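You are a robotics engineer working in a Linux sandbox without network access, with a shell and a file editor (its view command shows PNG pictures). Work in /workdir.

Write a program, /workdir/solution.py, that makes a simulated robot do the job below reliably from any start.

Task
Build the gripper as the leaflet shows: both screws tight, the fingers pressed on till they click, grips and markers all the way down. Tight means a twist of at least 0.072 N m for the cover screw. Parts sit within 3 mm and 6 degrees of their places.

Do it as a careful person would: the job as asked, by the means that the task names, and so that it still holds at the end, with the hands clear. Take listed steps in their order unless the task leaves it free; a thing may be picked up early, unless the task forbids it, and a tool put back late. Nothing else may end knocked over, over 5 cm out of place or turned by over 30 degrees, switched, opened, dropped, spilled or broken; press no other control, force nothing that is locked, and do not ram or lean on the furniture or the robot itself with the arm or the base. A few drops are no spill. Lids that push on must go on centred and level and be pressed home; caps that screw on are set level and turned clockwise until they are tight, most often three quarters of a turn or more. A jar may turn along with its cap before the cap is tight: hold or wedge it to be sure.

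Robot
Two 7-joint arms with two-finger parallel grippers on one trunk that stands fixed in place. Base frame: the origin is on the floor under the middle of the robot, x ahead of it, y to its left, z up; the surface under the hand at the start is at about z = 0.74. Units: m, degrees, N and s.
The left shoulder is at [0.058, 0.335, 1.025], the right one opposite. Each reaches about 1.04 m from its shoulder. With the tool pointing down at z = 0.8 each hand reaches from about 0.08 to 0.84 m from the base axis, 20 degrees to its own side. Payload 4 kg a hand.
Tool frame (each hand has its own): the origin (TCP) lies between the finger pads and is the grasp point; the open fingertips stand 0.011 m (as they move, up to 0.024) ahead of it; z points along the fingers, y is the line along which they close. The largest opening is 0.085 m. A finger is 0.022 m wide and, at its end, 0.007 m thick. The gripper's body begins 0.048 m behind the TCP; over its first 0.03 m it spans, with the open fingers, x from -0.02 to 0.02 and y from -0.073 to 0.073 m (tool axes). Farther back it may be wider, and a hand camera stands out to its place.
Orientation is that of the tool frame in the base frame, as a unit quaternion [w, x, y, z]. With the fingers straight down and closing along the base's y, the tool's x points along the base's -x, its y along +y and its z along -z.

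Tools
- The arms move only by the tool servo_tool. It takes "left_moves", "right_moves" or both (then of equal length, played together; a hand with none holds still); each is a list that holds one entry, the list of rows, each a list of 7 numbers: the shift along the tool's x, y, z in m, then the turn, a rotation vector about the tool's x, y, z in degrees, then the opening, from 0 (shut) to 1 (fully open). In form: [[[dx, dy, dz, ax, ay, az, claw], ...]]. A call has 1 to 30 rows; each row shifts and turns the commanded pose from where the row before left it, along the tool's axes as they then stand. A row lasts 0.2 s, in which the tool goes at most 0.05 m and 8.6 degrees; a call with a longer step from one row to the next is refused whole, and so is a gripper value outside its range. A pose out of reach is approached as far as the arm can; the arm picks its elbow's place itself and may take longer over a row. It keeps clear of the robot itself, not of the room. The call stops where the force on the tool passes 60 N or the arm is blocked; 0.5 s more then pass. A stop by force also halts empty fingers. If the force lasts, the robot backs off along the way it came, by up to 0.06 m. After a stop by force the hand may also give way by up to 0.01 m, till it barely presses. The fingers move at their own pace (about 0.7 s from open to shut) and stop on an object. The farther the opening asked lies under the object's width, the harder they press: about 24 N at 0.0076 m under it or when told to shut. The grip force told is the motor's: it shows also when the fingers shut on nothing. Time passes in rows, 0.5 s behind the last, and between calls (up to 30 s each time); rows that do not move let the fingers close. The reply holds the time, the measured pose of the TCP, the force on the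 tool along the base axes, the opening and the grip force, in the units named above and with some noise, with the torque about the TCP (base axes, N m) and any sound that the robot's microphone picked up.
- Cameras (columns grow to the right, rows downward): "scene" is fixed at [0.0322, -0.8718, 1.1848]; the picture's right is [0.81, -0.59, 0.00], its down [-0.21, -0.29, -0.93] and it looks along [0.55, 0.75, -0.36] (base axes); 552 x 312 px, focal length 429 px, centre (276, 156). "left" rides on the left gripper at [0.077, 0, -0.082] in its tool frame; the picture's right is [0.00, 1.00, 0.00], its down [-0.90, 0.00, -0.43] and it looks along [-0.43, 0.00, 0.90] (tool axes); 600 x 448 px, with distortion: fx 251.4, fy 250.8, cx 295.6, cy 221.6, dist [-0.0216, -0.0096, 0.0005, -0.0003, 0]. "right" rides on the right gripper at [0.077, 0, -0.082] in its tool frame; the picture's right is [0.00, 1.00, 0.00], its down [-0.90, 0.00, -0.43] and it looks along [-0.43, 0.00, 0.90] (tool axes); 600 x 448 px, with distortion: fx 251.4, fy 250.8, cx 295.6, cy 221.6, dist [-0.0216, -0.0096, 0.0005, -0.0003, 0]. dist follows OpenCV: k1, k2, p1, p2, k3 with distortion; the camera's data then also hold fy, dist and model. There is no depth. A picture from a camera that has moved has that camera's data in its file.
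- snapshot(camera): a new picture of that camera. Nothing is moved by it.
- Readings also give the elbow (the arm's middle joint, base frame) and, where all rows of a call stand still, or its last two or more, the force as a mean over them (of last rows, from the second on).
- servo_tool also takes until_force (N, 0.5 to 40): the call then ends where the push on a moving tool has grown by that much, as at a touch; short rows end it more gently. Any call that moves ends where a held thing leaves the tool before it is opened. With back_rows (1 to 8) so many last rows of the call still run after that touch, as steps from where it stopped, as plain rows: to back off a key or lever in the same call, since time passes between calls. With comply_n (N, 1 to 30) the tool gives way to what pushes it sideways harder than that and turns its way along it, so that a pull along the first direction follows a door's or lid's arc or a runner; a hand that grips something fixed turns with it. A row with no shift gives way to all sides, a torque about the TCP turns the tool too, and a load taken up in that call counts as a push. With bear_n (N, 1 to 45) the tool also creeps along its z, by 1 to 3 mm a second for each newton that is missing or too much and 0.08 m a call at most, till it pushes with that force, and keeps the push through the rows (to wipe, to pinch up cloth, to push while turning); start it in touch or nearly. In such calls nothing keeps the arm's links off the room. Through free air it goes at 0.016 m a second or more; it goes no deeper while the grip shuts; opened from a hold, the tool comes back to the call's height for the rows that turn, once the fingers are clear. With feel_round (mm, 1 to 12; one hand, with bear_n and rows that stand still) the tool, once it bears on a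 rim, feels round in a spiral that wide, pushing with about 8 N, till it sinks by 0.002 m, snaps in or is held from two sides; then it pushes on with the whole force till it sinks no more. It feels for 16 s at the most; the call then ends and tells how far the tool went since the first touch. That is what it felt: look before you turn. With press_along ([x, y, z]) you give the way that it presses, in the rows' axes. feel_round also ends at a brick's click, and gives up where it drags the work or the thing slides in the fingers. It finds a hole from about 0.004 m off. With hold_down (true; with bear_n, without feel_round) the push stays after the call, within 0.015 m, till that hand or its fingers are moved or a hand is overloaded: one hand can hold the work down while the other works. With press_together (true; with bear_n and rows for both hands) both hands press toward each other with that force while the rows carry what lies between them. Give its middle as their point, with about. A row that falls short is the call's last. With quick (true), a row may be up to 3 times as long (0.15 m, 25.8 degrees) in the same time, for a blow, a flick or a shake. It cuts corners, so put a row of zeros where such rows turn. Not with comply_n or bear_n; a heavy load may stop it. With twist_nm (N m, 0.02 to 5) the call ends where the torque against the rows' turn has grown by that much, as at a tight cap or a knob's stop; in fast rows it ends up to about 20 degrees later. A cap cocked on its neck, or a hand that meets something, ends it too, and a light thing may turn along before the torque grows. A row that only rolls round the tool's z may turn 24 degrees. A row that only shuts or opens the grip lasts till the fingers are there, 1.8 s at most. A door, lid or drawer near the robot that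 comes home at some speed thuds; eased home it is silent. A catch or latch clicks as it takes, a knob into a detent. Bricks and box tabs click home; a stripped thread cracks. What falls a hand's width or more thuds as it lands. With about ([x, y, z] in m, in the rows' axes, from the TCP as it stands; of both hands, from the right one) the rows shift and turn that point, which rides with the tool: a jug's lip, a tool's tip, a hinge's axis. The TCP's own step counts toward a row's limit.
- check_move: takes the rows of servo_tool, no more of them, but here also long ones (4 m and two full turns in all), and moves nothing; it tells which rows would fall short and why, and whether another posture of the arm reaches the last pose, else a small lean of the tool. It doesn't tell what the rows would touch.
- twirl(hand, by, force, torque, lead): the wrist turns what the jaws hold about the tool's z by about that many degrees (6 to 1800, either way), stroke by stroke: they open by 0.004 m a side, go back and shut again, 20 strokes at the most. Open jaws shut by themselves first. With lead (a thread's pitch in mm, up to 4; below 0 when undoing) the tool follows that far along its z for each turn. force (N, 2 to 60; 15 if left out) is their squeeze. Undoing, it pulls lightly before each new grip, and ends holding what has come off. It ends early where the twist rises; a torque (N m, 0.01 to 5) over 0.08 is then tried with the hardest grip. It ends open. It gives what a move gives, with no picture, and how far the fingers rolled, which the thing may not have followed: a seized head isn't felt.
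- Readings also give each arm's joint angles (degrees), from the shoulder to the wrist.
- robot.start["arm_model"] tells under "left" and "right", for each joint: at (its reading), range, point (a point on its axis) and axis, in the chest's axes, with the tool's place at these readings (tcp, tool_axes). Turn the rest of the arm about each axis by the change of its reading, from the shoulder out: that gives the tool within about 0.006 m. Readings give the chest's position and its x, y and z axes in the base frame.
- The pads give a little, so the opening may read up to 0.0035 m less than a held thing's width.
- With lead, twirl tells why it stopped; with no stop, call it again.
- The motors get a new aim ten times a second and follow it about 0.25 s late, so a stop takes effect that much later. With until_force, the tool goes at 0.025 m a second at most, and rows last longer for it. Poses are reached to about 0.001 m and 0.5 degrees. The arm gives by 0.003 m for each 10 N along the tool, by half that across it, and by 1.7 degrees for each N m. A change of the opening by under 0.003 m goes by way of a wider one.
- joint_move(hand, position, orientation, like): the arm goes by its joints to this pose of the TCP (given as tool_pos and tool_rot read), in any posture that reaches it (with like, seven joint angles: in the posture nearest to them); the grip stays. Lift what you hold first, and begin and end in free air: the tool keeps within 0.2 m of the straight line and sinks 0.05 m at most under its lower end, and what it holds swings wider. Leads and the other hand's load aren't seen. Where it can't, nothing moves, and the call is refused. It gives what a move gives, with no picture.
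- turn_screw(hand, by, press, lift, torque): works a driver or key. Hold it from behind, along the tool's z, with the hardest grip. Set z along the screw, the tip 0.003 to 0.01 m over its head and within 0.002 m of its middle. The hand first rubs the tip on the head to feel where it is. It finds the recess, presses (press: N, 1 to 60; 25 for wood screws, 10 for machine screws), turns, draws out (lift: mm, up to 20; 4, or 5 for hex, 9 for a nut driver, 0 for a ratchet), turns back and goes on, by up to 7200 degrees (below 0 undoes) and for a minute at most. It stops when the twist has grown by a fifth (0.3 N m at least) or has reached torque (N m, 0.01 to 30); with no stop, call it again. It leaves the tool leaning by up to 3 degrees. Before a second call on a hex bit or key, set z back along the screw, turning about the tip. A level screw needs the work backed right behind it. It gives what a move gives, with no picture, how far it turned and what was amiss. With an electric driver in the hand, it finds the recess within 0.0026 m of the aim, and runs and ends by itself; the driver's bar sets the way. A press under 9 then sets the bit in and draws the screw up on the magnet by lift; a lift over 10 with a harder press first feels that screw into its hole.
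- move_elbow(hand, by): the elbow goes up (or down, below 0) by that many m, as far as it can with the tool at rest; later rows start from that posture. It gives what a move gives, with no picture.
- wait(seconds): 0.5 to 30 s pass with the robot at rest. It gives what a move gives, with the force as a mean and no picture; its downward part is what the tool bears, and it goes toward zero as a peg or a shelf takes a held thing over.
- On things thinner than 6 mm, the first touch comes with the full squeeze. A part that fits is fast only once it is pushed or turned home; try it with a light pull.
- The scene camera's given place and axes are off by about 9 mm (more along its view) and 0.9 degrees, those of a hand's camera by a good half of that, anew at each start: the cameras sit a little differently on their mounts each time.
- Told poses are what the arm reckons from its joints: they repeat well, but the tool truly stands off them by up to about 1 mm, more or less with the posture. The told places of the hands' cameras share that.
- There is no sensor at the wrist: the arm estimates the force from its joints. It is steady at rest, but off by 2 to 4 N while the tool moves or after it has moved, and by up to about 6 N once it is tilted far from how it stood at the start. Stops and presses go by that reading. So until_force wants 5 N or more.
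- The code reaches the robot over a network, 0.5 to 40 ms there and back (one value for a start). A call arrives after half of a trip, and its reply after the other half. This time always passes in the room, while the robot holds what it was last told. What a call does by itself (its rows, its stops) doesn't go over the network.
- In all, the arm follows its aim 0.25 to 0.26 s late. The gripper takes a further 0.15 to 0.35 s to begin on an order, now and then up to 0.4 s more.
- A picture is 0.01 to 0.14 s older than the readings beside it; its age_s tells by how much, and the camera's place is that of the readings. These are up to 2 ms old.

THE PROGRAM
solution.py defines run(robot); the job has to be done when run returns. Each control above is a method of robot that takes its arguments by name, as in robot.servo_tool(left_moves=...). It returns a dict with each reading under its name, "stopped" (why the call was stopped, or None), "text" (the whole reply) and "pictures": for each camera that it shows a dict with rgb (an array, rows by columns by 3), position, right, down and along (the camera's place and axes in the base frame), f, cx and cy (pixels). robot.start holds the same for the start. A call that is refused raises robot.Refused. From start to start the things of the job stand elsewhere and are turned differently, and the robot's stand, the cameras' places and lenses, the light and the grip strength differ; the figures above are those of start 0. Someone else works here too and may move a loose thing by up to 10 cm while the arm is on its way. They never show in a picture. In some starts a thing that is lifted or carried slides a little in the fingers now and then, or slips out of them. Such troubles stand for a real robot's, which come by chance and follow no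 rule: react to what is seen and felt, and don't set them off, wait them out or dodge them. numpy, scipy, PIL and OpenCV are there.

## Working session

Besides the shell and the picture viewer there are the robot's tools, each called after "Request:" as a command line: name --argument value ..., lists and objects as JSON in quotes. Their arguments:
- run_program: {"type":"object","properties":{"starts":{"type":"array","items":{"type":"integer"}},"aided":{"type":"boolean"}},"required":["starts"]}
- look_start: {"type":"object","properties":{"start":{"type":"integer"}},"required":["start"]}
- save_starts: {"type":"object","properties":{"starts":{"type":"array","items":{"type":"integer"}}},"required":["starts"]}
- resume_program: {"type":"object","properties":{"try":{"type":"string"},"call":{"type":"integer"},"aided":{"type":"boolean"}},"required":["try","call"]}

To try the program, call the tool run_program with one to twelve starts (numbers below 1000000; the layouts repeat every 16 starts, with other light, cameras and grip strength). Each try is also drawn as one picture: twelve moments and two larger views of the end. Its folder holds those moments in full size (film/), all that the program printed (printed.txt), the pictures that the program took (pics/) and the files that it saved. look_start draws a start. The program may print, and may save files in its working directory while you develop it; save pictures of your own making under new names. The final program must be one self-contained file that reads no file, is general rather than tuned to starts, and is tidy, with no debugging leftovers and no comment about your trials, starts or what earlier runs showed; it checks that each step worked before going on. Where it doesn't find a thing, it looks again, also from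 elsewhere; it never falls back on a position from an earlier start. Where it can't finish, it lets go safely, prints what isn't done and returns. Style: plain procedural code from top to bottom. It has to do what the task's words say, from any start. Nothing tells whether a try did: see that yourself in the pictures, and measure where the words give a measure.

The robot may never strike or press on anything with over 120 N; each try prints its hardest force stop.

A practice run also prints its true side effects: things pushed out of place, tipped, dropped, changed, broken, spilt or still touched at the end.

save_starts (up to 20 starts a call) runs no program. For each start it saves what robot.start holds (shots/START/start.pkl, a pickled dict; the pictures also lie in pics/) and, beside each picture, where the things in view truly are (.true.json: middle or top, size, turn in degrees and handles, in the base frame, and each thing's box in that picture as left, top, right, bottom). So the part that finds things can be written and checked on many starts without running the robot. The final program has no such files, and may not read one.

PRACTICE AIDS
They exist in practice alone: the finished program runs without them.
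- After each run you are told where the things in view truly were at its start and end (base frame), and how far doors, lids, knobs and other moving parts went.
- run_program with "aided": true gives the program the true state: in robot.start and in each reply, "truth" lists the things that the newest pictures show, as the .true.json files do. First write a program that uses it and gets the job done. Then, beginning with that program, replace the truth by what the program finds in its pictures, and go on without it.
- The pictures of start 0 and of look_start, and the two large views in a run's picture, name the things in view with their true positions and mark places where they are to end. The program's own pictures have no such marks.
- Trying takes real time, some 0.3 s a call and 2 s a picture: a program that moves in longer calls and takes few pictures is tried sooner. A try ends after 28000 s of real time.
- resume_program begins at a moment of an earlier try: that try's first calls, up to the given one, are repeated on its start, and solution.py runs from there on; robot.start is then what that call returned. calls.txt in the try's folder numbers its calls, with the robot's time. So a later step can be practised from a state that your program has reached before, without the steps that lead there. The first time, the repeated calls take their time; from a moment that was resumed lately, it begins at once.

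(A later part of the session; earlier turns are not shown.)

```bash
cd /workdir; wc -l src/*.py; cat src/h_work.py
```

```text
  100 src/a_geom.py
  218 src/b_motion.py
  223 src/c_shapes.py
  192 src/d_vision.py
  229 src/e_find.py
  149 src/f_plan.py
  251 src/g_look.py
  413 src/h_work.py
  185 src/i_drive.py
   46 src/z_run.py
 2006 total
# ---------------------------------------------------------------- taking and putting

def shut_on(hand, wide, opening):
    """Shuts the fingers. Tells whether they hold something of this width; if not, they open again."""
    play(hand, [], 0.0, still=2)
    say("width", width(hand), wide, world["reading"][hand + "_grasp_force"])
    if -3.5 * MM < width(hand) - wide < 2 * MM:
        return True
    play(hand, [], opening, still=2)
    return False


def grasp(thing, hand, G, wide, opening):
    """Looks at a thing from close by and shuts the fingers on it."""
    planned = thing["pose"]
    travel(hand, planned @ G @ shift(z=-0.065), cruise(), opening)
    above = look(hand)
    confirm(thing, above)
    if angle(planned, thing["pose"]) > 25 or clearance(thing["pose"] @ G, opening, thing) < 0:
        raise Trouble("the " + thing["kind"] + " needs another grasp")
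    move(hand, thing["pose"] @ G @ shift(z=-0.06))
    if move(hand, thing["pose"] @ G @ shift(z=-0.003), step=0.005, until_force=9, still=1):
        raise Trouble("something is in the fingers' way")
    between_pads = look(hand)
    T, support = measure(thing, [above, between_pads])
    say("between", thing, T, support)
    if present(thing, [between_pads], T) < 0.28:
        forget(thing)
        raise Trouble("the " + thing["kind"] + " has been moved")
    thing["pose"] = T
    settle(hand, T @ G, 0.4 * MM)
    if not shut_on(hand, wide, opening):
        forget(thing)
        raise Trouble("the fingers did not close on the " + thing["kind"])


def take(hand, thing, G):
    """Notes that a hand now holds a thing, which its pads have centred and squared."""
    pads = shift(z=0.015)
    off = untwist(inv(tool(hand) @ pads) @ thing["pose"] @ G @ pads)
    thing.update(in_hand=pads @ twist(off * [1, 0, 1, 0, 1, 0]) @ inv(G @ pads), wide=width(hand))
    world["held"][hand] = thing


def pick(thing, rest, hand, G, wide, opening):
    """Takes a thing up; rest is the way up in which it can be put down again."""
    park(other(hand))
    grasp(thing, hand, G, wide, opening)
    take(hand, thing, G)
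    forget(thing)
    thing["rest"] = rest
    move(hand, shift(z=0.02) @ world["aim"][hand], step=0.007)


def let_go(hand):
    world["held"][hand] = None
    play(hand, [], width(hand) + 0.008, still=2)
    move(hand, shift(z=0.021) @ world["aim"][hand], step=0.007)


def footprint(thing):
    """Points that cover a thing on its site: the housing lies crosswise there, other things any way round."""
    if thing["kind"] == "housing":
        return table_grid((-0.029, -0.071), (0.03, 0.072), 0, 0.0142).reshape(-1, 3)
    radius = norm(np.ptp(moved(thing["rest"], shape(thing)["corners"]), axis=0)[:2]) / 2
    return np.concatenate([ring(disc(share * radius / MM), 0) for share in (0.3, 0.7, 1)])


def set_down(hand):
    """Puts what a hand holds on a free spot of the table."""
    thing = world["held"][hand]
    if not known("housing"):
        search("housing")
    spot, centre = best_site(footprint(thing))[1], middle(dict(thing, pose=thing["rest"])) * [1, 1, 0]
    ends = [shift(*spot) @ turn("z", yaw) @ shift(*-centre) @ thing["rest"] @ inv(thing["in_hand"])
            for yaw in ((90, 270) if thing["kind"] == "housing" else range(0, 360, 30))]
    above = handiest(hand, [(crowding(clearance(T, thing["wide"] + 0.008), 0.02), shift(z=0.015) @ T)
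                            for T in ends if in_reach(hand, T)], cruise())
    lay(hand, shift(z=-0.015) @ above @ thing["in_hand"])


def lay(hand, end):
    """Lowers what a hand holds onto the table, at a given pose, and lets go."""
    thing = world["held"][hand]
    travel(hand, shift(z=0.015) @ end @ inv(thing["in_hand"]), max(cruise(), min(tool(hand)[2, 3], cruise() + 0.05)))
    if thing["kind"] != "screw":
        check_hold(hand, look(hand))
    move(hand, shift(z=0.006) @ end @ inv(thing["in_hand"]), step=0.005)
    move(hand, shift(z=-0.005) @ end @ inv(thing["in_hand"]), step=0.001, until_force=5, still=1)
    thing["pose"] = level(thing, tool(hand) @ thing["in_hand"])
    say("set_down", thing, tool(hand) @ thing["in_hand"], 0)
    let_go(hand)
    world["things"].append(thing)


def plan_move(thing):
    """The cost, the next rest and the grasp for moving a thing: to stand upright if that can be, else nearer to that."""
    pinches = sum(PINCHES[thing["kind"]], [])
    for rest in sorted(rests_of(thing["kind"]), key=lean):
        if lean(rest) < max(1, lean(thing["rest"]) - 45):
            cost, plan = plan_grasp(thing, holds(thing, pinches, range(-165, 181, 15), [thing["rest"], rest]), lambda *_: 0)
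            if plan:
                return cost, rest, plan
    return np.inf, None, None


def shift_aside(thing):
    _, rest, plan = plan_move(thing)
    if plan is None:
        doubt(thing)
        raise Trouble("the fingers cannot get at the " + thing["kind"])
    pick(thing, rest, *plan)
    set_down(plan[0])


def recover(keep=("screwdriver", "screw")):
    """After a trouble: draws the hands back, and puts down what they hold unless it is of a kind to keep."""
    for hand in HANDS:
        try:
            if world["held"][hand]:
                move(hand, raised(world["aim"][hand], carrying(hand)), step=0.01)
                if world["held"][hand]["kind"] not in keep:
                    set_down(hand)
            elif tool(hand)[2, 3] < cruise():
                let_go(hand)
        except Trouble as trouble:
            say("recover", str(trouble))


def insist(step, *args, tries=8):
    """Tries a step until it works."""
    for _ in range(tries - 1):
        try:
            return step(*args)
        except Trouble as trouble:
            say("TROUBLE", str(trouble))
            recover()
    return step(*args)


def place_housing():
    """Makes sure that the housing stands crosswise on a flat spot that both hands reach."""
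    if not loose("housing"):
        search("housing")
    work = housing()
    if "site" not in work or norm(work["site"] - middle(work)) > 0.02:
        points = footprint(work)
        here = site_costs(work["pose"][None, :3, 3], moved(turn("z", heading(work["pose"]) - 90), points), work)[0]
        if here + 8 * work["pose"][0, 0] ** 2 + lean(work["pose"]) / 5 > best_site(points, work)[0] + 2.5:
            shift_aside(work)
        work["site"] = middle(work)


# ---------------------------------------------------------------- fitting the parts

# how far each part travels from its first touch to its seat (mm), the push that takes it home (N),
# and the height over its seat (mm) from which on it counts as caught on something
FITS = dict(servo=(45, 10, 3), pinion=(10, 10, 2.6), rack=(10.5, 9, 3.6), cover=(23.5, 10, 2.6), screw=(11.7, 7, 2.4),
            finger=(14.5, 25, 2.6), grip=(18.5, 16, 2.2), marker=(9, 14, 2.2))


def seat_of(kind, parent, place):
    """Where a part belongs, in the housing's axes; place is given in the axes of its parent, if it has one."""
    entry = shift(z=FITS[kind][0] * MM)
    return upright(parent["seat"] @ place @ entry) @ inv(entry) if parent else place


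def fetch(kind, seat):
    """Takes up a part so that it can be fitted, by way of another spot if need be. Returns the hand."""
    depth = FITS[kind][0] * MM
    tilts, sunk = (range(-60, 61, 15), shift(z=-depth)) if kind == "screw" else ([0], np.eye(4))
    for hand in HANDS:
        if world["held"][hand] and world["held"][hand]["kind"] == kind:
            return hand
    for attempt in range(4):
        if not loose(kind):
            search(kind)
        for hand in HANDS:
            raise_elbow(hand)
        options = [(*plan_grasp(thing, holds(thing, PINCHES[kind][0], tilts, [thing["rest"], sunk]),
                                lambda hand, G, wide: plan_seat(hand, kind, G, wide, seat, depth)[0]), thing) for thing in loose(kind)]
        cost, plan, thing = cheapest(options)
        say("plan", kind, cost, plan and (plan[0], plan[2:], round(lean(plan[1], DOWN))))
        detour, nearest = cheapest((plan_move(one)[0] + 2.5 + 3 * attempt, one) for one in loose(kind)) if cost > 4 else (np.inf, None)
        if cost < detour:
            pick(thing, np.eye(4), *plan)
            return plan[0]
        shift_aside(nearest)
    raise Trouble("the " + kind + " cannot be taken the right way")


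def tool_over(hand, seat, height):
    """The tool's pose that puts the part in its fingers at a height over a seat."""
    return housing()["pose"] @ seat @ shift(z=height) @ inv(world["held"][hand]["in_hand"])


def height_over(hand, seat):
    return (inv(housing()["pose"] @ seat) @ tool(hand) @ world["held"][hand]["in_hand"])[2, 3]


def take_aim(hand, parent, place):
    """Looks at the part and its seat from the side and from just over it. Returns the seat."""
    kind, pictures = world["held"][hand]["kind"], []
    depth = FITS[kind][0] * MM
    park(other(hand))
    for height, aside in ((0.04, 0.065 if kind == "cover" else 0.04), (0.008, 0)):
        goal = tool_over(hand, seat_of(kind, parent, place), depth + height)
        if pictures:
            move(hand, raised(goal, tool(hand)[2, 3]))
            move(hand, goal, still=1)
        else:
            travel(hand, raised(goal @ shift(y=aside), cruise()), cruise())
        pictures.append(look(hand))
        if kind != "screw":
            check_hold(hand, pictures[-1])
        check_work(pictures)
        if parent:
            check_train(parent["root"], pictures)
    return seat_of(kind, parent, place)


def sink(hand, seat, height, force):
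    """Lowers the part to a height over its seat, or until it bears with a force. Returns the height that it got to."""
    goal = tool_over(hand, seat, height)
    if force > 7:
        goal = shift(z=goal[2, 3] - world["aim"][hand][2, 3]) @ world["aim"][hand]
    move(hand, goal, step=0.0011, until_force=force, still=1)
    say("down", hand, seat)
    return height_over(hand, seat)


def lower_home(hand, seat, feeling):
    """Lowers the part into its seat and presses it home, feeling round for the way in if need be. Tells whether it got there."""
    kind, snaps = world["held"][hand]["kind"], world["snaps"]
    depth, push, caught = np.multiply(FITS[kind], [MM, 1, MM])
    settle(hand, tool_over(hand, seat, depth + 0.0015))
    say("entry", hand, seat)
    if sink(hand, seat, -0.002, 7) > 0.0016 or push > 10:
        sink(hand, seat, -push * 0.0006, push)
    if (feeling or push > 10) and height_over(hand, seat) > caught and world["snaps"] == snaps:
        play(hand, [], still=2, bear_n=min(push, 10), feel_round=2.5)
        say("felt", hand, seat)
        sink(hand, seat, -push * 0.0006, push)
    return height_over(hand, seat) < caught or kind == "finger" and world["snaps"] > snaps


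def peck(hand, seat, rim, radii):
    """Dips a screw's tip lightly at spots round a seat until it sinks under a rim's height. Returns that spot, or None."""
    for k, radius in enumerate(radii):
        spot = shift(radius * MM * np.cos(2.5 * k), radius * MM * np.sin(2.5 * k)) @ seat
        if k:
            move(hand, shift(z=0.0035) @ world["aim"][hand])
        settle(hand, tool_over(hand, spot, rim + 0.0015), 0.35 * MM)
        say("entry", hand, seat)
        move(hand, shift(z=rim - 0.002 - height_over(hand, seat)) @ world["aim"][hand], step=0.0012, still=1)
        say("down", hand, seat)
        if height_over(hand, seat) < rim - 0.0011:
            return spot
    return None


def feel_tip(hand, beside, reach, step):
    """Touches the cover with the tip of what a hand holds, which tells how far that tip stands out."""
    thing, spot = world["held"][hand], shift(*beside[:2, 3], COVER_TOP) @ turn("z", heading(beside))
    move(hand, tool_over(hand, spot, reach), still=1)
    move(hand, tool_over(hand, spot, -reach - 0.003), step=step, until_force=6.5, still=1)
    error = height_over(hand, spot)
    say("down", hand, spot)
    if abs(error) > reach:
        raise Trouble("the " + thing["kind"] + " does not meet the cover")
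    thing["in_hand"] = thing["in_hand"] @ shift(z=-error)


def thread_in(hand, seat):
    """Measures the screw's tip and the cover's hole, and leads the one through the other into the housing. Tells whether it did."""
    depth = FITS["screw"][0] * MM
    feel_tip(hand, shift(y=0.012) @ seat, 0.0045, 0.0006)
    check_screw(hand, look(hand))
    move(hand, shift(z=0.016) @ world["aim"][hand])
    move(hand, tool_over(hand, seat, depth + 0.016), still=1)
    spot = peck(hand, hole_in_cover(look(hand), seat), depth, [0] + [0.6] * 5 + [1.2] * 5)
    if spot is not None:
        spot = peck(hand, spot, 0.0037, [0] + [0.8] * 5 + [1.5] * 3)
    if spot is not None:
        move(hand, shift(z=-0.0025) @ world["aim"][hand], step=0.0012, still=1)
        say("down", hand, seat)
    return spot is not None and height_over(hand, seat) < 0.0015


def square_cover():
    """Brings the loose cover flush with the housing: pushes both from each end, then pinches their sides."""
    place_housing()
    work, free = housing(), [hand for hand in HANDS if not world["held"][hand]]

    def down_at(x, yaw, opening=0.0):
        return work["pose"] @ tool_down((x * MM, 0, 0.041 + fingertip(opening)), yaw)

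    cost, *way = cheapest((effort(hand, down_at(93, yaw)) + effort(hand, down_at(-93, yaw)), hand, yaw) for hand in free for yaw in (0, 180))
    if cost == np.inf:
        raise Trouble("the fingers cannot get at the cover")
    hand, yaw = way
    park(other(hand))
    for k, (begin, end) in enumerate(((89, 78), (-93, -82))):
        if clearance(down_at(begin, yaw), 0.0, work) > 2 * MM:
            travel(hand, raised(down_at(begin, yaw), cruise()), cruise(), 0.0)
            if k == 0:
                check_work([look(hand)])
            move(hand, shift(z=0.022) @ down_at(begin, yaw), step=0.02, still=1)
            if not move(hand, down_at(begin, yaw), step=0.005, until_force=9):
                move(hand, down_at(end, yaw), step=0.003, still=1)
                say("pushed", inv(work["pose"]) @ tool(hand)[:, 3] * 1e3, world["reading"][hand + "_contact_force"])
                move(hand, down_at(begin, yaw))
    pinch = down_at(-33, yaw, 58 * MM)
    travel(hand, raised(pinch, cruise()), cruise(), 0.075)
    move(hand, shift(z=0.022) @ pinch, step=0.02, still=1)
    if move(hand, pinch, step=0.005, until_force=9, still=1) or not shut_on(hand, 58 * MM, 0.075):
        raise Trouble("the cover cannot be set square")
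    let_go(hand)
    move(hand, raised(world["aim"][hand], cruise()), step=0.02)
    cover = known("cover")[0]
    cover["seat"] = shift(z=cover["seat"][2, 3])
    rebuild()


def centre_jaw(hand, root):
    """Slides a jaw to its place by the part of it that is still between the fingers."""
    rack = world["built"][root]
    for _ in range(4):
        pictures = [look(hand)]
        check_work(pictures)
        check_train(root, pictures)
        error = np.sign(rack["seat"][0, 3]) * JAW - rack["seat"][0, 3]
        if abs(error) < 0.5 * MM:
            break
        move(hand, shift(*housing()["pose"][:3, 0] * error) @ world["aim"][hand], step=0.001, until_force=7, still=1)


def inspect(hand, part, rides):
    """Looks at a fitted part from two sides. Returns the pose that it has on the housing, and how well that fits."""
    start, pictures = world["aim"][hand], []
    for goal in (start @ shift(z=-0.02), raised(start @ shift(y=-0.035), cruise())):
        move(hand, goal, still=1)
        pictures.append(look(hand))
    check_work(pictures)
    if rides:
        check_train(part["root"], pictures)
    slack = 0.7 if rides else 1.5
    T, support = fit_fitted([part], pictures, part["seat"], [(0, 0, z * MM) for z in (0, 3, 6)], belief([slack, slack, 3], [1.5, 1.5, 3]))
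    say("inspect", dict(part, pose=part["seat"]), T, support)
    return T, support


def press_on(hand, part, force):
    """Presses on the top of a fitted part with the shut fingers."""
    corners = shape(part)["corners"]
    top = housing()["pose"] @ part["seat"] @ shift(*corners[corners[:, 2] > corners[:, 2].max() - 0.1 * MM].mean(0))
    goals = [top @ tool_down((0, 0, fingertip(0) + 0.01), yaw) for yaw in range(0, 360, 45)]
    travel(hand, handiest(hand, [(crowding(clearance(T @ shift(z=0.008), 0)), T) for T in goals], cruise()), cruise(), 0.0)
    move(hand, world["aim"][hand] @ shift(z=0.012 + force * 0.0006), step=0.0012, until_force=force, still=1)
    move(hand, raised(world["aim"][hand], top[2, 3] + 0.045), step=0.01)


def seated(part, T, support):
    off = inv(part["seat"]) @ T
    return support > 0.3 and off[2, 3] < FITS[part["kind"]][2] * MM and norm(off[:2, 3]) < 2.5 * MM and lean(off) < 3.5


def check_fit(hand, part, snaps):
    """Makes sure that a part sits, pressing on it if need be; a finger sits once there has been another snap."""
    kind, rides = part["kind"], world["built"][part["root"]]["kind"] == "rack" != part["kind"]
    T, support = inspect(hand, part, rides)
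    if support > 0.3 and (world["snaps"] == snaps if kind == "finger" else not seated(part, T, support)):
        press_on(hand, dict(part, seat=T), FITS[kind][1] + 8)
        T, support = inspect(hand, part, rides)
    if not (world["snaps"] > snaps if kind == "finger" else seated(part, T, support)):
        world["built"].pop()
        rebuild()
        part.update(pose=housing()["pose"] @ T, rest=shift(z=T[2, 3]))
        world["things"].append(part)
        raise Trouble("the " + kind + " does not sit right")
    if not rides:
        part["seat"] = shift(*T[:2, 3], part["seat"][2, 3]) @ turn("z", heading(T))
        rebuild()


def add(kind, parent, place):
    """Fetches a part, fits it and checks that it sits. Returns it."""
    place_housing()
    hand = fetch(kind, seat_of(kind, parent, place))
    part, depth = world["held"][hand], FITS[kind][0] * MM
    S = plan_seat(hand, kind, inv(part["in_hand"]), part["wide"], seat_of(kind, parent, place), depth)[1]
    if S is None:
        raise Trouble("the " + kind + " cannot be fitted as it is held")
    for attempt in range(5 if kind == "screw" else 3):
        if kind == "screw" and attempt in (1, 3):
            square_cover()
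        seat, snaps = take_aim(hand, parent, place @ S), world["snaps"]
        if thread_in(hand, seat) if kind == "screw" else lower_home(hand, seat, attempt > 0):
            break
        move(hand, shift(z=depth + 0.01 - height_over(hand, seat)) @ world["aim"][hand], step=0.004)
    else:
        raise Trouble("the " + kind + " does not go in")
    world["held"][hand] = None
    part.update(seat=seat, root=parent["root"] if parent else len(world["built"]))
    world["built"].append(part)
    rebuild()
    if kind == "marker":
        centre_jaw(hand, part["root"])
    let_go(hand)
    if kind != "screw":
        check_fit(hand, part, snaps)
    return part
```

```bash
cd /workdir; cat src/z_run.py; cat dev/h_base.py; cat dev/lg.sh
```

```text
# ---------------------------------------------------------------- the job

def build():
    survey()
    servo = insist(add, "servo", None, shift(z=8.05 * MM))
    pinion = insist(add, "pinion", servo, shift(z=34.1 * MM))
    lag = np.radians((heading(pinion["seat"]) + 180 / 14) % (360 / 14) - 180 / 14) * 10.5 * MM
    racks = [insist(add, "rack", None, turn("z", yaw) @ shift(lag - JAW, 0, 42.3 * MM)) for yaw in (0, 180)]
    insist(add, "cover", None, shift(z=52.7 * MM))
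    insist(square_cover, tries=3)
    screws = [insist(add, "screw", None, shift(x * MM, 0, 48.7 * MM)) for x in (60, -60)]
    for screw in screws:
        insist(drive, screw, tries=4)
    insist(put_back)
    fingers = [insist(add, "finger", rack, shift(z=19.4 * MM)) for rack in racks]
    for finger in fingers:
        insist(add, "grip", finger, shift(2.23 * MM, 0, 36 * MM))
    for finger, yaw in zip(fingers, (0, 180)):
        insist(add, "marker", finger, shift(-21.1 * MM, 0, 13.6 * MM) @ turn("z", yaw))


def undone():
    fitted = [part["kind"] for part in world["built"]]
    jobs = ["fit a " + kind for kind in FITS for _ in range(KINDS[kind][0] - fitted.count(kind))]
    jobs += ["tighten a screw"] * (2 - sum("tight" in part for part in world["built"]))
    return jobs + ["put the screwdriver back"] * ("borrowed" in world)


def stand_clear():
    put_back()
    for hand in HANDS:
        park(hand)


def run(robot):
    setup(robot)
    try:
        build()
    except Trouble as trouble:
        print("Stopped:", trouble)
        recover(["screwdriver"])
    try:
        insist(stand_clear, tries=3)
    except Trouble as trouble:
        print("Stopped:", trouble)
    print("Not done: " + ", ".join(undone()) if undone() else "The gripper is built.")
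import pickle,sys,time,os,traceback,resource
NAMES={'gripper housing':'housing','servo':'servo','pinion':'pinion','jaw rack':'rack','slotted cover':'cover','finger grip':'grip','finger marker':'marker','cover screw':'screw','gripper finger':'finger'}
CALLS=[0]; TRUTH={}; LOGF=open('log.txt','a'); NOTE=[]
def out(*a): print(CALLS[0],*a,file=LOGF,flush=True)
def f6(T): return ' '.join('%.2f'%v for v in np.r_[T[:3,3]*1e3,Rotation.from_matrix(T[:3,:3]).as_rotvec(degrees=True)])
def say(tag,*a):
    if a and isinstance(a[0],dict):
        thing,T,sup=a[:3]; F=a[3] if len(a)>3 else None
        d=inv(thing['pose'])@T if F is None else inv(F)@T@inv(thing['pose'])@F
        if F is not None: d[:3,3]=(inv(F)@T)[:3,3]-(inv(F)@thing['pose'])[:3,3]
        out(tag,thing['kind'],'sup %.2f'%sup,'d',f6(d),'| at',f6(T if F is None else inv(F)@T))
    elif tag in('entry','down','felt','pressed'):
        hand,seat=a; out(tag,f6(inv(housing()['pose']@seat)@tool(hand)@world['held'][hand]['in_hand']),'F',world['reading'][hand+'_contact_force'])
    elif tag=='roll':
        hand=a[0]; r=world['reading']; tip=moved(inv(housing()['pose'])@tool(hand),world['held'][hand]['in_hand'][:3,3]); tr=TRUTH.get('now') or []
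        out('roll %.0f'%a[1],'t %.0f'%r['t'],'q7 %.0f'%joints(hand)[6],'tip',(tip*1e3).round(2),'F',r[hand+'_contact_force'],'Tz',r[hand+'_ft_torque'][2],[(t['foot_top_z'][1],t['yaw']) for t in tr if t['name'] in('cover screw','gripper housing')])
    elif tag=='TROUBLE':
        out(tag,a[0],'@',' '.join(f.name for f in traceback.extract_tb(sys.exc_info()[2]))); NOTE.append('%d %s'%(CALLS[0],a[0]))
        if len(NOTE)>7 or world['reading']['t']>1900 or sum('to be seen' in n for n in NOTE)>1: raise RuntimeError('given up')
    else: out(tag,*[np.round(v,4) if isinstance(v,(float,np.ndarray)) else v for v in a])
class Spy:
    def __init__(s,robot): s.robot=robot; s.start=robot.start; s.Refused=robot.Refused
    def __getattr__(s,name):
        def call(**kw):
            r=getattr(s.robot,name)(**kw); CALLS[0]+=1
            if 'truth' in r: TRUTH['now']=r['truth']
            for l in r.get('text','').split('\n'):
                if l and not l.startswith(('left_','right_','t:','chest','truth','stopped: None','left joints allow','right joints allow')) and name!='snapshot': out('   >',l[:250])
            return r
        return call
_look=look
def look(hand):
    p=_look(hand); os.makedirs('p',exist_ok=True)
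    st=dict(things=[(t['kind'],t['pose']) for t in world['things']],built=[(t['kind'],t['seat']) for t in world['built']],held={h:(t['kind'],t['in_hand']) for h,t in world['held'].items() if t},mount=dict(world['mount']),table=world['table'])
    pickle.dump(dict(p,state=st,truth=TRUTH.get('now')),open('p/%04d.pkl'%CALLS[0],'wb')); return p
def checkpoint(tag):
    pickle.dump({k:v for k,v in world.items() if k not in ('robot','shapes')}|{'calls':CALLS[0],'results':RESULTS},open('ck_%04d.pkl'%CALLS[0],'wb'))
    out('=========',tag,'t',world['reading']['t'],'cpu %.0f'%time.process_time(),'MB',resource.getrusage(0).ru_maxrss//1024)
_insist=insist
RESULTS=[]; SKIP=[]
def insist(step,*args,**kw):
    if SKIP: RESULTS.append(SKIP.pop(0)); return RESULTS[-1]
    checkpoint(step.__name__+' '+(args[0] if args and isinstance(args[0],str) else ''))
    RESULTS.append(_insist(step,*args,**kw)); return RESULTS[-1]
def restore(robot,path):
    world.update(pickle.load(open(path,'rb'))); CALLS[0]=world.pop('calls'); SKIP[:]=world.pop('results',world['built']); world['robot']=robot
    world['shapes']=make_shapes(); world['shapes']['shell']=world['shapes']['housing']; rebuild()
_run=run
def run(robot):
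    try: _run(Spy(robot))
    except Exception: out(traceback.format_exc()); print(traceback.format_exc()[-600:])
    out('END t',world['reading']['t'],'cpu %.0f'%time.process_time())
    print('built',len(world['built']),'calls',CALLS[0],'t %.0f'%world['reading']['t'],'troubles',len(NOTE),NOTE[:3])
#!/bin/bash
# lg.sh RUN FROM TO [filter]
awk -v a=$2 -v b=$3 '$1>=a && $1<=b' /workdir/runs/$1*/log.txt | sed -e 's/the force on the tool changed by as much as was asked.*/FORCE/' -e 's/np.float64//g; s/array//g' | grep -Ev "${4:-^$}" | cut -c1-${5:-170}
```

```bash
cd /workdir; cat src/f_plan.py src/i_drive.py
```

```text
# ---------------------------------------------------------------- planning grasps and places

# Where the pads may pinch a part, in mm: the point, the hand's turn about the part's z, and the width there.
# The first list is for fitting the part; the second serves only to move it, turn it over or hold it still.
PINCHES = dict(
    screwdriver=([(4, 0, 138, 0, 32.5)], []),
    housing=([(x, 0, 26, 0, 58) for x in (32, -32)], [(x, 0, 46, 0, 58) for x in (52, -52)]),
    servo=([(0, 0, 23, 0, 22)], [(0, 0, 18, 90, 40)]),
    pinion=([(0, 0, 5, 90, 23.3)], []),
    rack=([(0, 0, 26.5, yaw, 9.1) for yaw in (90, 270)],
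          [(0, 0, 26.5, yaw, 9.1) for yaw in (0, 180)] + [(25, -14.05, 5, yaw, 9.7) for yaw in (0, 180)]),
    cover=([(0, 0, 4.9, 0, 58)], [(x, 0, 4.9, 0, 58) for x in (25, -25)]),
    screw=([(0, 0, 20, 0, 8.9)], []),
    finger=([(1, 0, 20, yaw, 17) for yaw in (0, 180)], [(2.23, 0, 44, yaw, 8.1) for yaw in (90, 270)]),
    grip=([(0, 0, 12, 0, 20), (0, 0, 12, 90, 16)], []),
    marker=([(x, 0, 12, yaw, 18) for x in (0, -3, 3) for yaw in (0, 180)], [(0, 0, 10, yaw, 18) for yaw in (90, 270)]))


def alike(kind):
    """The turns after which a part is the same again; the bar on a marker leaves none."""
    turns = 1 if kind == "marker" else KINDS[kind][1]
    return [turn("z", 360 * k / turns) for k in range(turns)]


def cheapest(options):
    return min(options, key=lambda option: option[0], default=(np.inf, None))


def clearance(T, opening, *but):
    """The least distance between a hand at a pose and the known things."""
    return min([0.03] + [gap(hand_shape(opening), inv(thing["pose"]) @ T, shape(thing)) - 3 * MM * (thing["kind"] == "leaflet")
                         for thing in apart(world["things"], *but) if norm(middle(thing) - T[:3, 3]) < 0.45])


def crowding(room, wanted=0.008):
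    return np.inf if room < 0.4 * MM else 3 * max(0.0, 1 - room / wanted) ** 2


def cruise():
    """A height of the TCP at which the hand and its load pass over all the parts."""
    tops = [moved(thing["pose"], shape(thing)["corners"])[:, 2].max() for thing in world["things"] if thing["kind"] in PINCHES]
    return max([world["table"] + 0.055] + tops) + 0.07


def in_reach(hand, T):
    return norm((T @ shift(z=-0.31))[:3, 3] - shoulder(hand)) < 0.73


def effort(hand, T):
    return route(hand, T, cruise())[0] if in_reach(hand, T) else np.inf


def holds(thing, pinches, tilts, rests):
    """The (cost, tool pose in the part's axes, width) of each grasp that stays off the table in all these rests."""
    found = []
    for x, y, z, yaw, wide in pinches:
        hand = hand_shape((wide + 2) * MM)
        margin = np.where(hand["corners"][:, 2] > -0.02, 1.7, 8) * MM
        for tilt in tilts:
            for depth, aside in sorted(itertools.product((6, 4.5, 3, 2), (0, 4, -4, 8, -8)), key=lambda o: abs(o[1]) / 3 - o[0]):
                G = tool_down(np.array([x, y, z]) * MM, yaw, tilt) @ shift(aside * MM, 0, depth * MM - fingertip(wide * MM))
                fits = [S @ G for S in alike(thing["kind"]) if all(
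                    lean(rest @ S @ G, DOWN) < 62 and (moved(rest @ S @ G, hand["corners"])[:, 2] > margin).all() for rest in rests)]
                if fits and gap(hand, G, shape(thing)) > 0.4 * MM:
                    found += [(abs(tilt) / 25 + abs(aside) / 10 + (6 - depth) / 5, H, wide * MM) for H in fits]
                    break
    return found


def plan_grasp(thing, grasps, onward):
    """The cost and the (hand, grasp, width, opening) of the best way to take a thing; onward rates what comes after."""
    options = []
    for cost, G, wide in grasps:
        T = thing["pose"] @ G
        hands = [hand for hand in HANDS if in_reach(hand, T) and not world["held"][hand]]
        if hands:
            more, opening = cheapest((crowding(min(clearance(T, wide + extra, thing), clearance(T @ shift(z=-0.04), wide + extra, thing),
                                                   2 * gap(hand_shape(wide + extra), G, shape(thing)) + 2 * MM)) + (0.022 - extra) * 60,
                                      min(wide + extra, FULL_WIDTH)) for extra in (0.022, 0.012, 0.006))
            options += [(cost + more, cost + more + angle(world["aim"][hand], T) / 340, hand, G, wide, opening) for hand in hands]
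    best, rated = (np.inf, None), 0
    for cost, least, hand, G, wide, opening in sorted(options, key=lambda option: option[1]):
        if least >= best[0] or rated >= 10:
            break
        cost += effort(hand, thing["pose"] @ G @ shift(z=-0.065)) + 0.2 * effort(hand, thing["pose"] @ G)
        cost += onward(hand, G, wide) if cost < best[0] else 0
        best, rated = cheapest([best, (cost, (hand, G, wide, opening))]), rated + (best[0] < np.inf)
    return best


def plan_seat(hand, kind, G, wide, seat, depth):
    """The cost of the best way round to fit a part that is held so, and that turn."""
    work, options = housing(), []
    for S in alike(kind):
        eye = (seat @ S @ shift(z=depth + 0.008) @ G @ world["mount"][hand])[:3, 3]
        blind = hidden(shape(work)["hull"], moved(seat, [[0, 0, depth + MM]]), eye)[0]
        room = crowding(min(clearance(work["pose"] @ seat @ S @ G, wide + more) for more in (0, 0.008)), 0.004 + 0.004 * (kind == "screw"))
        T = work["pose"] @ seat @ S @ shift(z=depth) @ G
        options.append((room + 4 * blind + angle(world["aim"][hand], T) / 340, T, S))
    best, rated = (np.inf, None), 0
    for cost, T, S in sorted(options, key=lambda option: option[0]):
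        if cost < best[0] and rated < 4:
            best, rated = cheapest([best, (cost + effort(hand, T), S)]), rated + (best[0] < np.inf)
    return best


def map_ground(pictures):
    """Notes how far each spot of the table is from a mat's edge or from something unknown."""
    grid = table_grid(*BENCH, world["table"], CELL)
    cells, tint, count = grid.reshape(-1, 3), np.zeros((grid[..., 0].size, 3)), np.zeros(grid[..., 0].size)
    for picture in pictures:
        plain = np.flatnonzero(np.subtract(*showing([(picture, colour_map(picture))], cells, -1)) < 0)
        colour = np.log(smooth(picture)[tuple(np.round(project(picture, cells[plain])).astype(int).T[::-1])] + 1)
        tint[plain] += colour - colour.mean(1, keepdims=True)
        count[plain] += 1
    unknown = (count == 0).reshape(grid.shape[:2])
    nearest = ndimage.distance_transform_edt(unknown, return_distances=False, return_indices=True)
    tint = ndimage.median_filter((tint / np.maximum(count, 1)[:, None]).reshape(grid.shape)[tuple(nearest)], (5, 5, 1))
    edge = norm(ndimage.maximum_filter(tint, (3, 3, 1)) - ndimage.minimum_filter(tint, (3, 3, 1))) > 0.09
    strange = ndimage.binary_opening(unknown, np.ones((3, 3))) & (room_map() > 0.03)
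    world["flat"] = ndimage.distance_transform_edt(~(edge | strange), CELL)


def cell_of(points):
    return np.round((points[..., :2] - BENCH[0]) / CELL).astype(int)


def room_map(*but):
    """How far each spot of the table is from the known things."""
    free = np.ones(table_grid(*BENCH, 0, CELL).shape[:2], np.uint8)
    for thing in apart(world["things"], *but):
        cv2.fillConvexPoly(free, cv2.convexHull(cell_of(moved(thing["pose"], shape(thing)["corners"]))[:, ::-1].astype(np.int32)), 0)
    return ndimage.distance_transform_edt(free, CELL)


def site_costs(spots, footprint, *but):
    """How ill each spot suits a thing with this footprint: it should be flat, roomy and handy for both arms."""
    rows, columns = np.moveaxis(cell_of(spots[:, None] + footprint), -1, 0)
    flat, room = (field[rows.clip(0, field.shape[0] - 1), columns.clip(0, field.shape[1] - 1)].min(1)
                  for field in (world["flat"], room_map(*but)))
    stretch = np.max([norm((spots - shoulder(hand))[:, :2]) for hand in HANDS], 0)
    return (8 * (1 - flat / 0.016).clip(min=0) + 10 * (1 - room / 0.065).clip(min=0) ** 2 + 20 * (room < 0.015)
            + 250 * (stretch - 0.48).clip(min=0) ** 2 + 300 * (0.39 - spots[:, 0]).clip(min=0) ** 2)


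def best_site(footprint, *but):
    spots = table_grid((0.33, -0.35), (0.66, 0.35), world["table"], 0.01).reshape(-1, 3)
    costs = site_costs(spots, footprint, *but)
    return costs.min(), spots[costs.argmin()]

# ---------------------------------------------------------------- the screwdriver

def from_behind(hand):
    """Tells whether a hand holds the screwdriver along its fingers."""
    load = world["held"][hand]
    return bool(load) and load["kind"] == "screwdriver" and lean(load["in_hand"], DOWN) < 45


def carrying(hand):
    """A height of the TCP at which a hand passes over all the parts with what it holds."""
    return cruise() + from_behind(hand) * (SHAFT - 0.03)


def hand_over(giver, grasps, wide):
    """Passes the screwdriver to the other hand in free air, by one of these grasps."""
    taker, driver, z = other(giver), world["held"][giver], carrying(giver)
    side, options = np.sign(shoulder(giver if from_behind(giver) else taker)[1]), []
    park(taker)
    raise_elbow(giver)
    if from_behind(giver):
        roll(giver, -joints(giver)[6])
    for x, y, spin in itertools.product((0.42, 0.48), (0, -0.07), (0, 180) if from_behind(giver) else [0]):
        T = shift(x, side * y, world["table"] + 0.23) @ turn("z", side * 90) @ shift(-SHAFT) @ LYING
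        grip = driver["in_hand"] @ turn("z", spin)
        cost = route(giver, T @ inv(grip), z, tool(taker))[0]
        options += [(cost + route(taker, T @ G @ shift(z=-0.07), 1.0, T @ inv(grip))[0], T, G, grip) for G in grasps if cost < np.inf]
    cost, *plan = cheapest(options)
    say("meet", cost, [round(option[0], 1) for option in options])
    if cost == np.inf:
        raise Trouble("the hands cannot meet")
    T, G, driver["in_hand"] = plan
    travel(giver, T @ inv(driver["in_hand"]), z)
    check_hold(giver, look(giver))
    T = tool(giver) @ driver["in_hand"]
    travel(taker, T @ G @ shift(z=-0.07), 1.0, wide + 0.02)
    picture = look(taker)
    views = [(picture, [own_hand(picture), (hand_shape(width(giver))["hull"], tool(giver))])]
    driver["pose"] = T
    driver["pose"], support = fit(shape(driver), T, views, T, belief(1.5, 1, shift(z=0.14)), (5, 3, 2, 1.5))
    say("offered", dict(driver, pose=T), driver["pose"], support)
    blocked = move(taker, driver["pose"] @ G, step=0.005, until_force=9, still=1)
    if blocked or not shut_on(taker, wide, wide + 0.02):
        move(taker, world["aim"][taker] @ shift(z=-0.07), step=0.01)
        raise Trouble("the screwdriver was not handed over")
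    world["held"][giver] = None
    take(taker, driver, G)
    play(giver, [], width(giver) + 0.02, still=2)
    move(giver, world["aim"][giver] @ shift(z=-0.07), step=0.012)
    park(giver)


def hold_driver(lengthwise):
    """Gets the screwdriver into a hand, from behind or from the side. Returns that hand."""
    if not any(world["held"].values()):
        if not loose("screwdriver"):
            search("screwdriver")
        driver = loose("screwdriver")[0]
        plan = plan_grasp(driver, holds(driver, PINCHES["screwdriver"][0], (87, 100, 112), [LYING]), lambda *_: 0)[1]
        if plan is None:
            doubt(driver)
            raise Trouble("the fingers cannot get at the screwdriver")
        pick(driver, LYING, *plan)
        world.setdefault("borrowed", (driver["pose"], plan[1]))
    hand = next(hand for hand in HANDS if world["held"][hand])
    if from_behind(hand) == lengthwise:
        return hand
    if lengthwise:
        hand_over(hand, [tool_down((0, 0, SHAFT), yaw) for yaw in (90, 270)], 31 * MM)
    else:
        hand_over(hand, [world["borrowed"][1]], 32.5 * MM)
    return other(hand)


def put_back():
    """Lays the screwdriver down where it was taken."""
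    if "borrowed" in world:
        lay(hold_driver(False), world["borrowed"][0])
        del world["borrowed"]


def tip_at(hand, spot):
    """The tool's pose that stands the screwdriver, turned as it is, on a spot of the housing."""
    yaw = heading(inv(housing()["pose"]) @ world["aim"][hand] @ world["held"][hand]["in_hand"])
    return tool_over(hand, shift(*spot) @ turn("z", yaw), 0.0)


def twist_on(hand):
    return world["reading"][hand + "_ft_torque"][2]


def roll(hand, degrees, first=(), **options):
    """Turns the screwdriver round its shaft, clockwise for degrees over 0, after some first steps in its own axes."""
    grip, rows = world["held"][hand]["in_hand"], int(np.ceil(abs(degrees) / 8.5))
    steps = itertools.accumulate([*first] + [turn("z", -degrees / max(rows, 1))] * rows, np.matmul)
    play(hand, [world["aim"][hand] @ grip @ step @ inv(grip) for step in steps], still=2, **options)
    say("roll", hand, degrees)


def draw_out(hand, lift):
    """Eases the twist, lifts the tip out of the recess, and turns the wrist back by whole quarter turns."""
    roll(hand, -90 * round((joints(hand)[6] + 120) / 82), [turn("z", 3), shift(z=lift), np.eye(4)])
    trust_reading(hand, 0.0)


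def aim_driver(screw):
    """Brings the screwdriver over a screw's head, and measures both. Returns the hand and the top of the head."""
    hand = hold_driver(True)
    place_housing()
    park(other(hand))
    head = screw["seat"][:3, 3] + 20 * MM * UP
    spots = [shift(*head) @ shift(y=0.016) @ turn("z", yaw) for yaw in range(0, 360, 30)]
    beside = cheapest((route(hand, tool_over(hand, spot, 0.03), carrying(hand), tool(other(hand)))[0], spot) for spot in spots)[1]
    travel(hand, tool_over(hand, beside, 0.03), carrying(hand))
    pictures = [look(hand)]
    check_hold(hand, pictures[0])
    check_work(pictures)
    feel_tip(hand, beside, 0.0075, 0.0011)
    check_tip(hand, look(hand))
    move(hand, tip_at(hand, beside[:3, 3] + 0.005 * UP), step=0.005, still=1)
    # So far from the camera, its own error counts. It changes sides with a half turn, and is the same for the tip.
    seen = []
    for degrees in (0, -180 * np.sign(joints(hand)[6] + 0.01)):
        roll(hand, degrees)
        check_work([look(hand)])
        seen.append(moved(housing()["pose"], head))
    error = (seen[1] - seen[0]) * [0.5, 0.5, 0]
    say("error", error * 1e3)
    housing()["pose"] = shift(*-error) @ housing()["pose"]
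    world["held"][hand]["in_hand"] = shift(*-error @ tool(hand)[:3, :3]) @ world["held"][hand]["in_hand"]
    move(hand, tip_at(hand, head + 0.004 * UP), still=1)
    return hand, head


def turned_along(hand, head):
    """Tells whether the housing has begun to turn with the screw whose head is given."""
    work, picture = housing(), look(hand)
    starts = [work["pose"] @ shift(*head) @ turn("z", -degrees) @ shift(*-head) for degrees in range(0, 25, 4)]
    T, support = max((measure(work, [picture], start) for start in starts), key=lambda result: result[1])
    say("along", work, T, support)
    turned = support > 0.38 and heading(inv(T) @ work["pose"]) > 2.5
    if turned:
        work["pose"] = T
    return turned


def stroke(hand, head, far, slack):
    """Presses the tip in and turns it through the wrist's range, in short steps near the seat. Tells whether the screw is tight."""
    end = joints(hand)[6] + 220
    roll(hand, 270 if far else 25, [np.eye(4)] * 5, bear_n=PRESS, twist_nm=2 * FIRM)
    for _ in range(18):
        torque = twist_on(hand) - slack
        if torque > FIRM and (turned_along(hand, head) or torque > TIGHT):
            return True
        if joints(hand)[6] > (165 if torque > FIRM else end):
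            break
        roll(hand, 14 if torque > FIRM else 25, bear_n=PRESS)
    return False


def drive(screw):
    """Turns a screw down with the screwdriver until its head is on the cover and it is tight."""
    hand, head = aim_driver(screw)
    slack, lift, aside = [], 0.0, 0.0
    for k in range(12):
        draw_out(hand, lift)
        settle(hand, tip_at(hand, head + [aside * np.cos(2.5 * k), aside * np.sin(2.5 * k), 0.002]), 0.7 * MM)
        slack.append(twist_on(hand))
        screw["strokes"] = screw.get("strokes", 0) + 1
        tight = stroke(hand, head, screw["strokes"] <= 6, np.median(slack))
        height = height_over(hand, shift(z=COVER_TOP))
        if height < (1.5 if screw["strokes"] <= 3 else -0.3) * MM:
            screw["strokes"], tight = screw["strokes"] - 1, False
            break
        if tight:
            break
        lift, aside = head[2] - COVER_TOP - height + 0.002 + PRESS * 0.0005, MM * (screw["strokes"] > 8 and height > 3 * MM)
    say("tight", tight, height, twist_on(hand) - np.median(slack))
    roll(hand, -5)
    move(hand, shift(z=0.03) @ world["aim"][hand], step=0.005, still=1)
    trust_reading(hand, 0.0)
    if not tight or height > 3 * MM:
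        raise Trouble("the screwdriver does not get the screw home")
    screw.update(seat=shift(*head[:2], COVER_TOP - 15.7 * MM), tight=True)
    rebuild()
```

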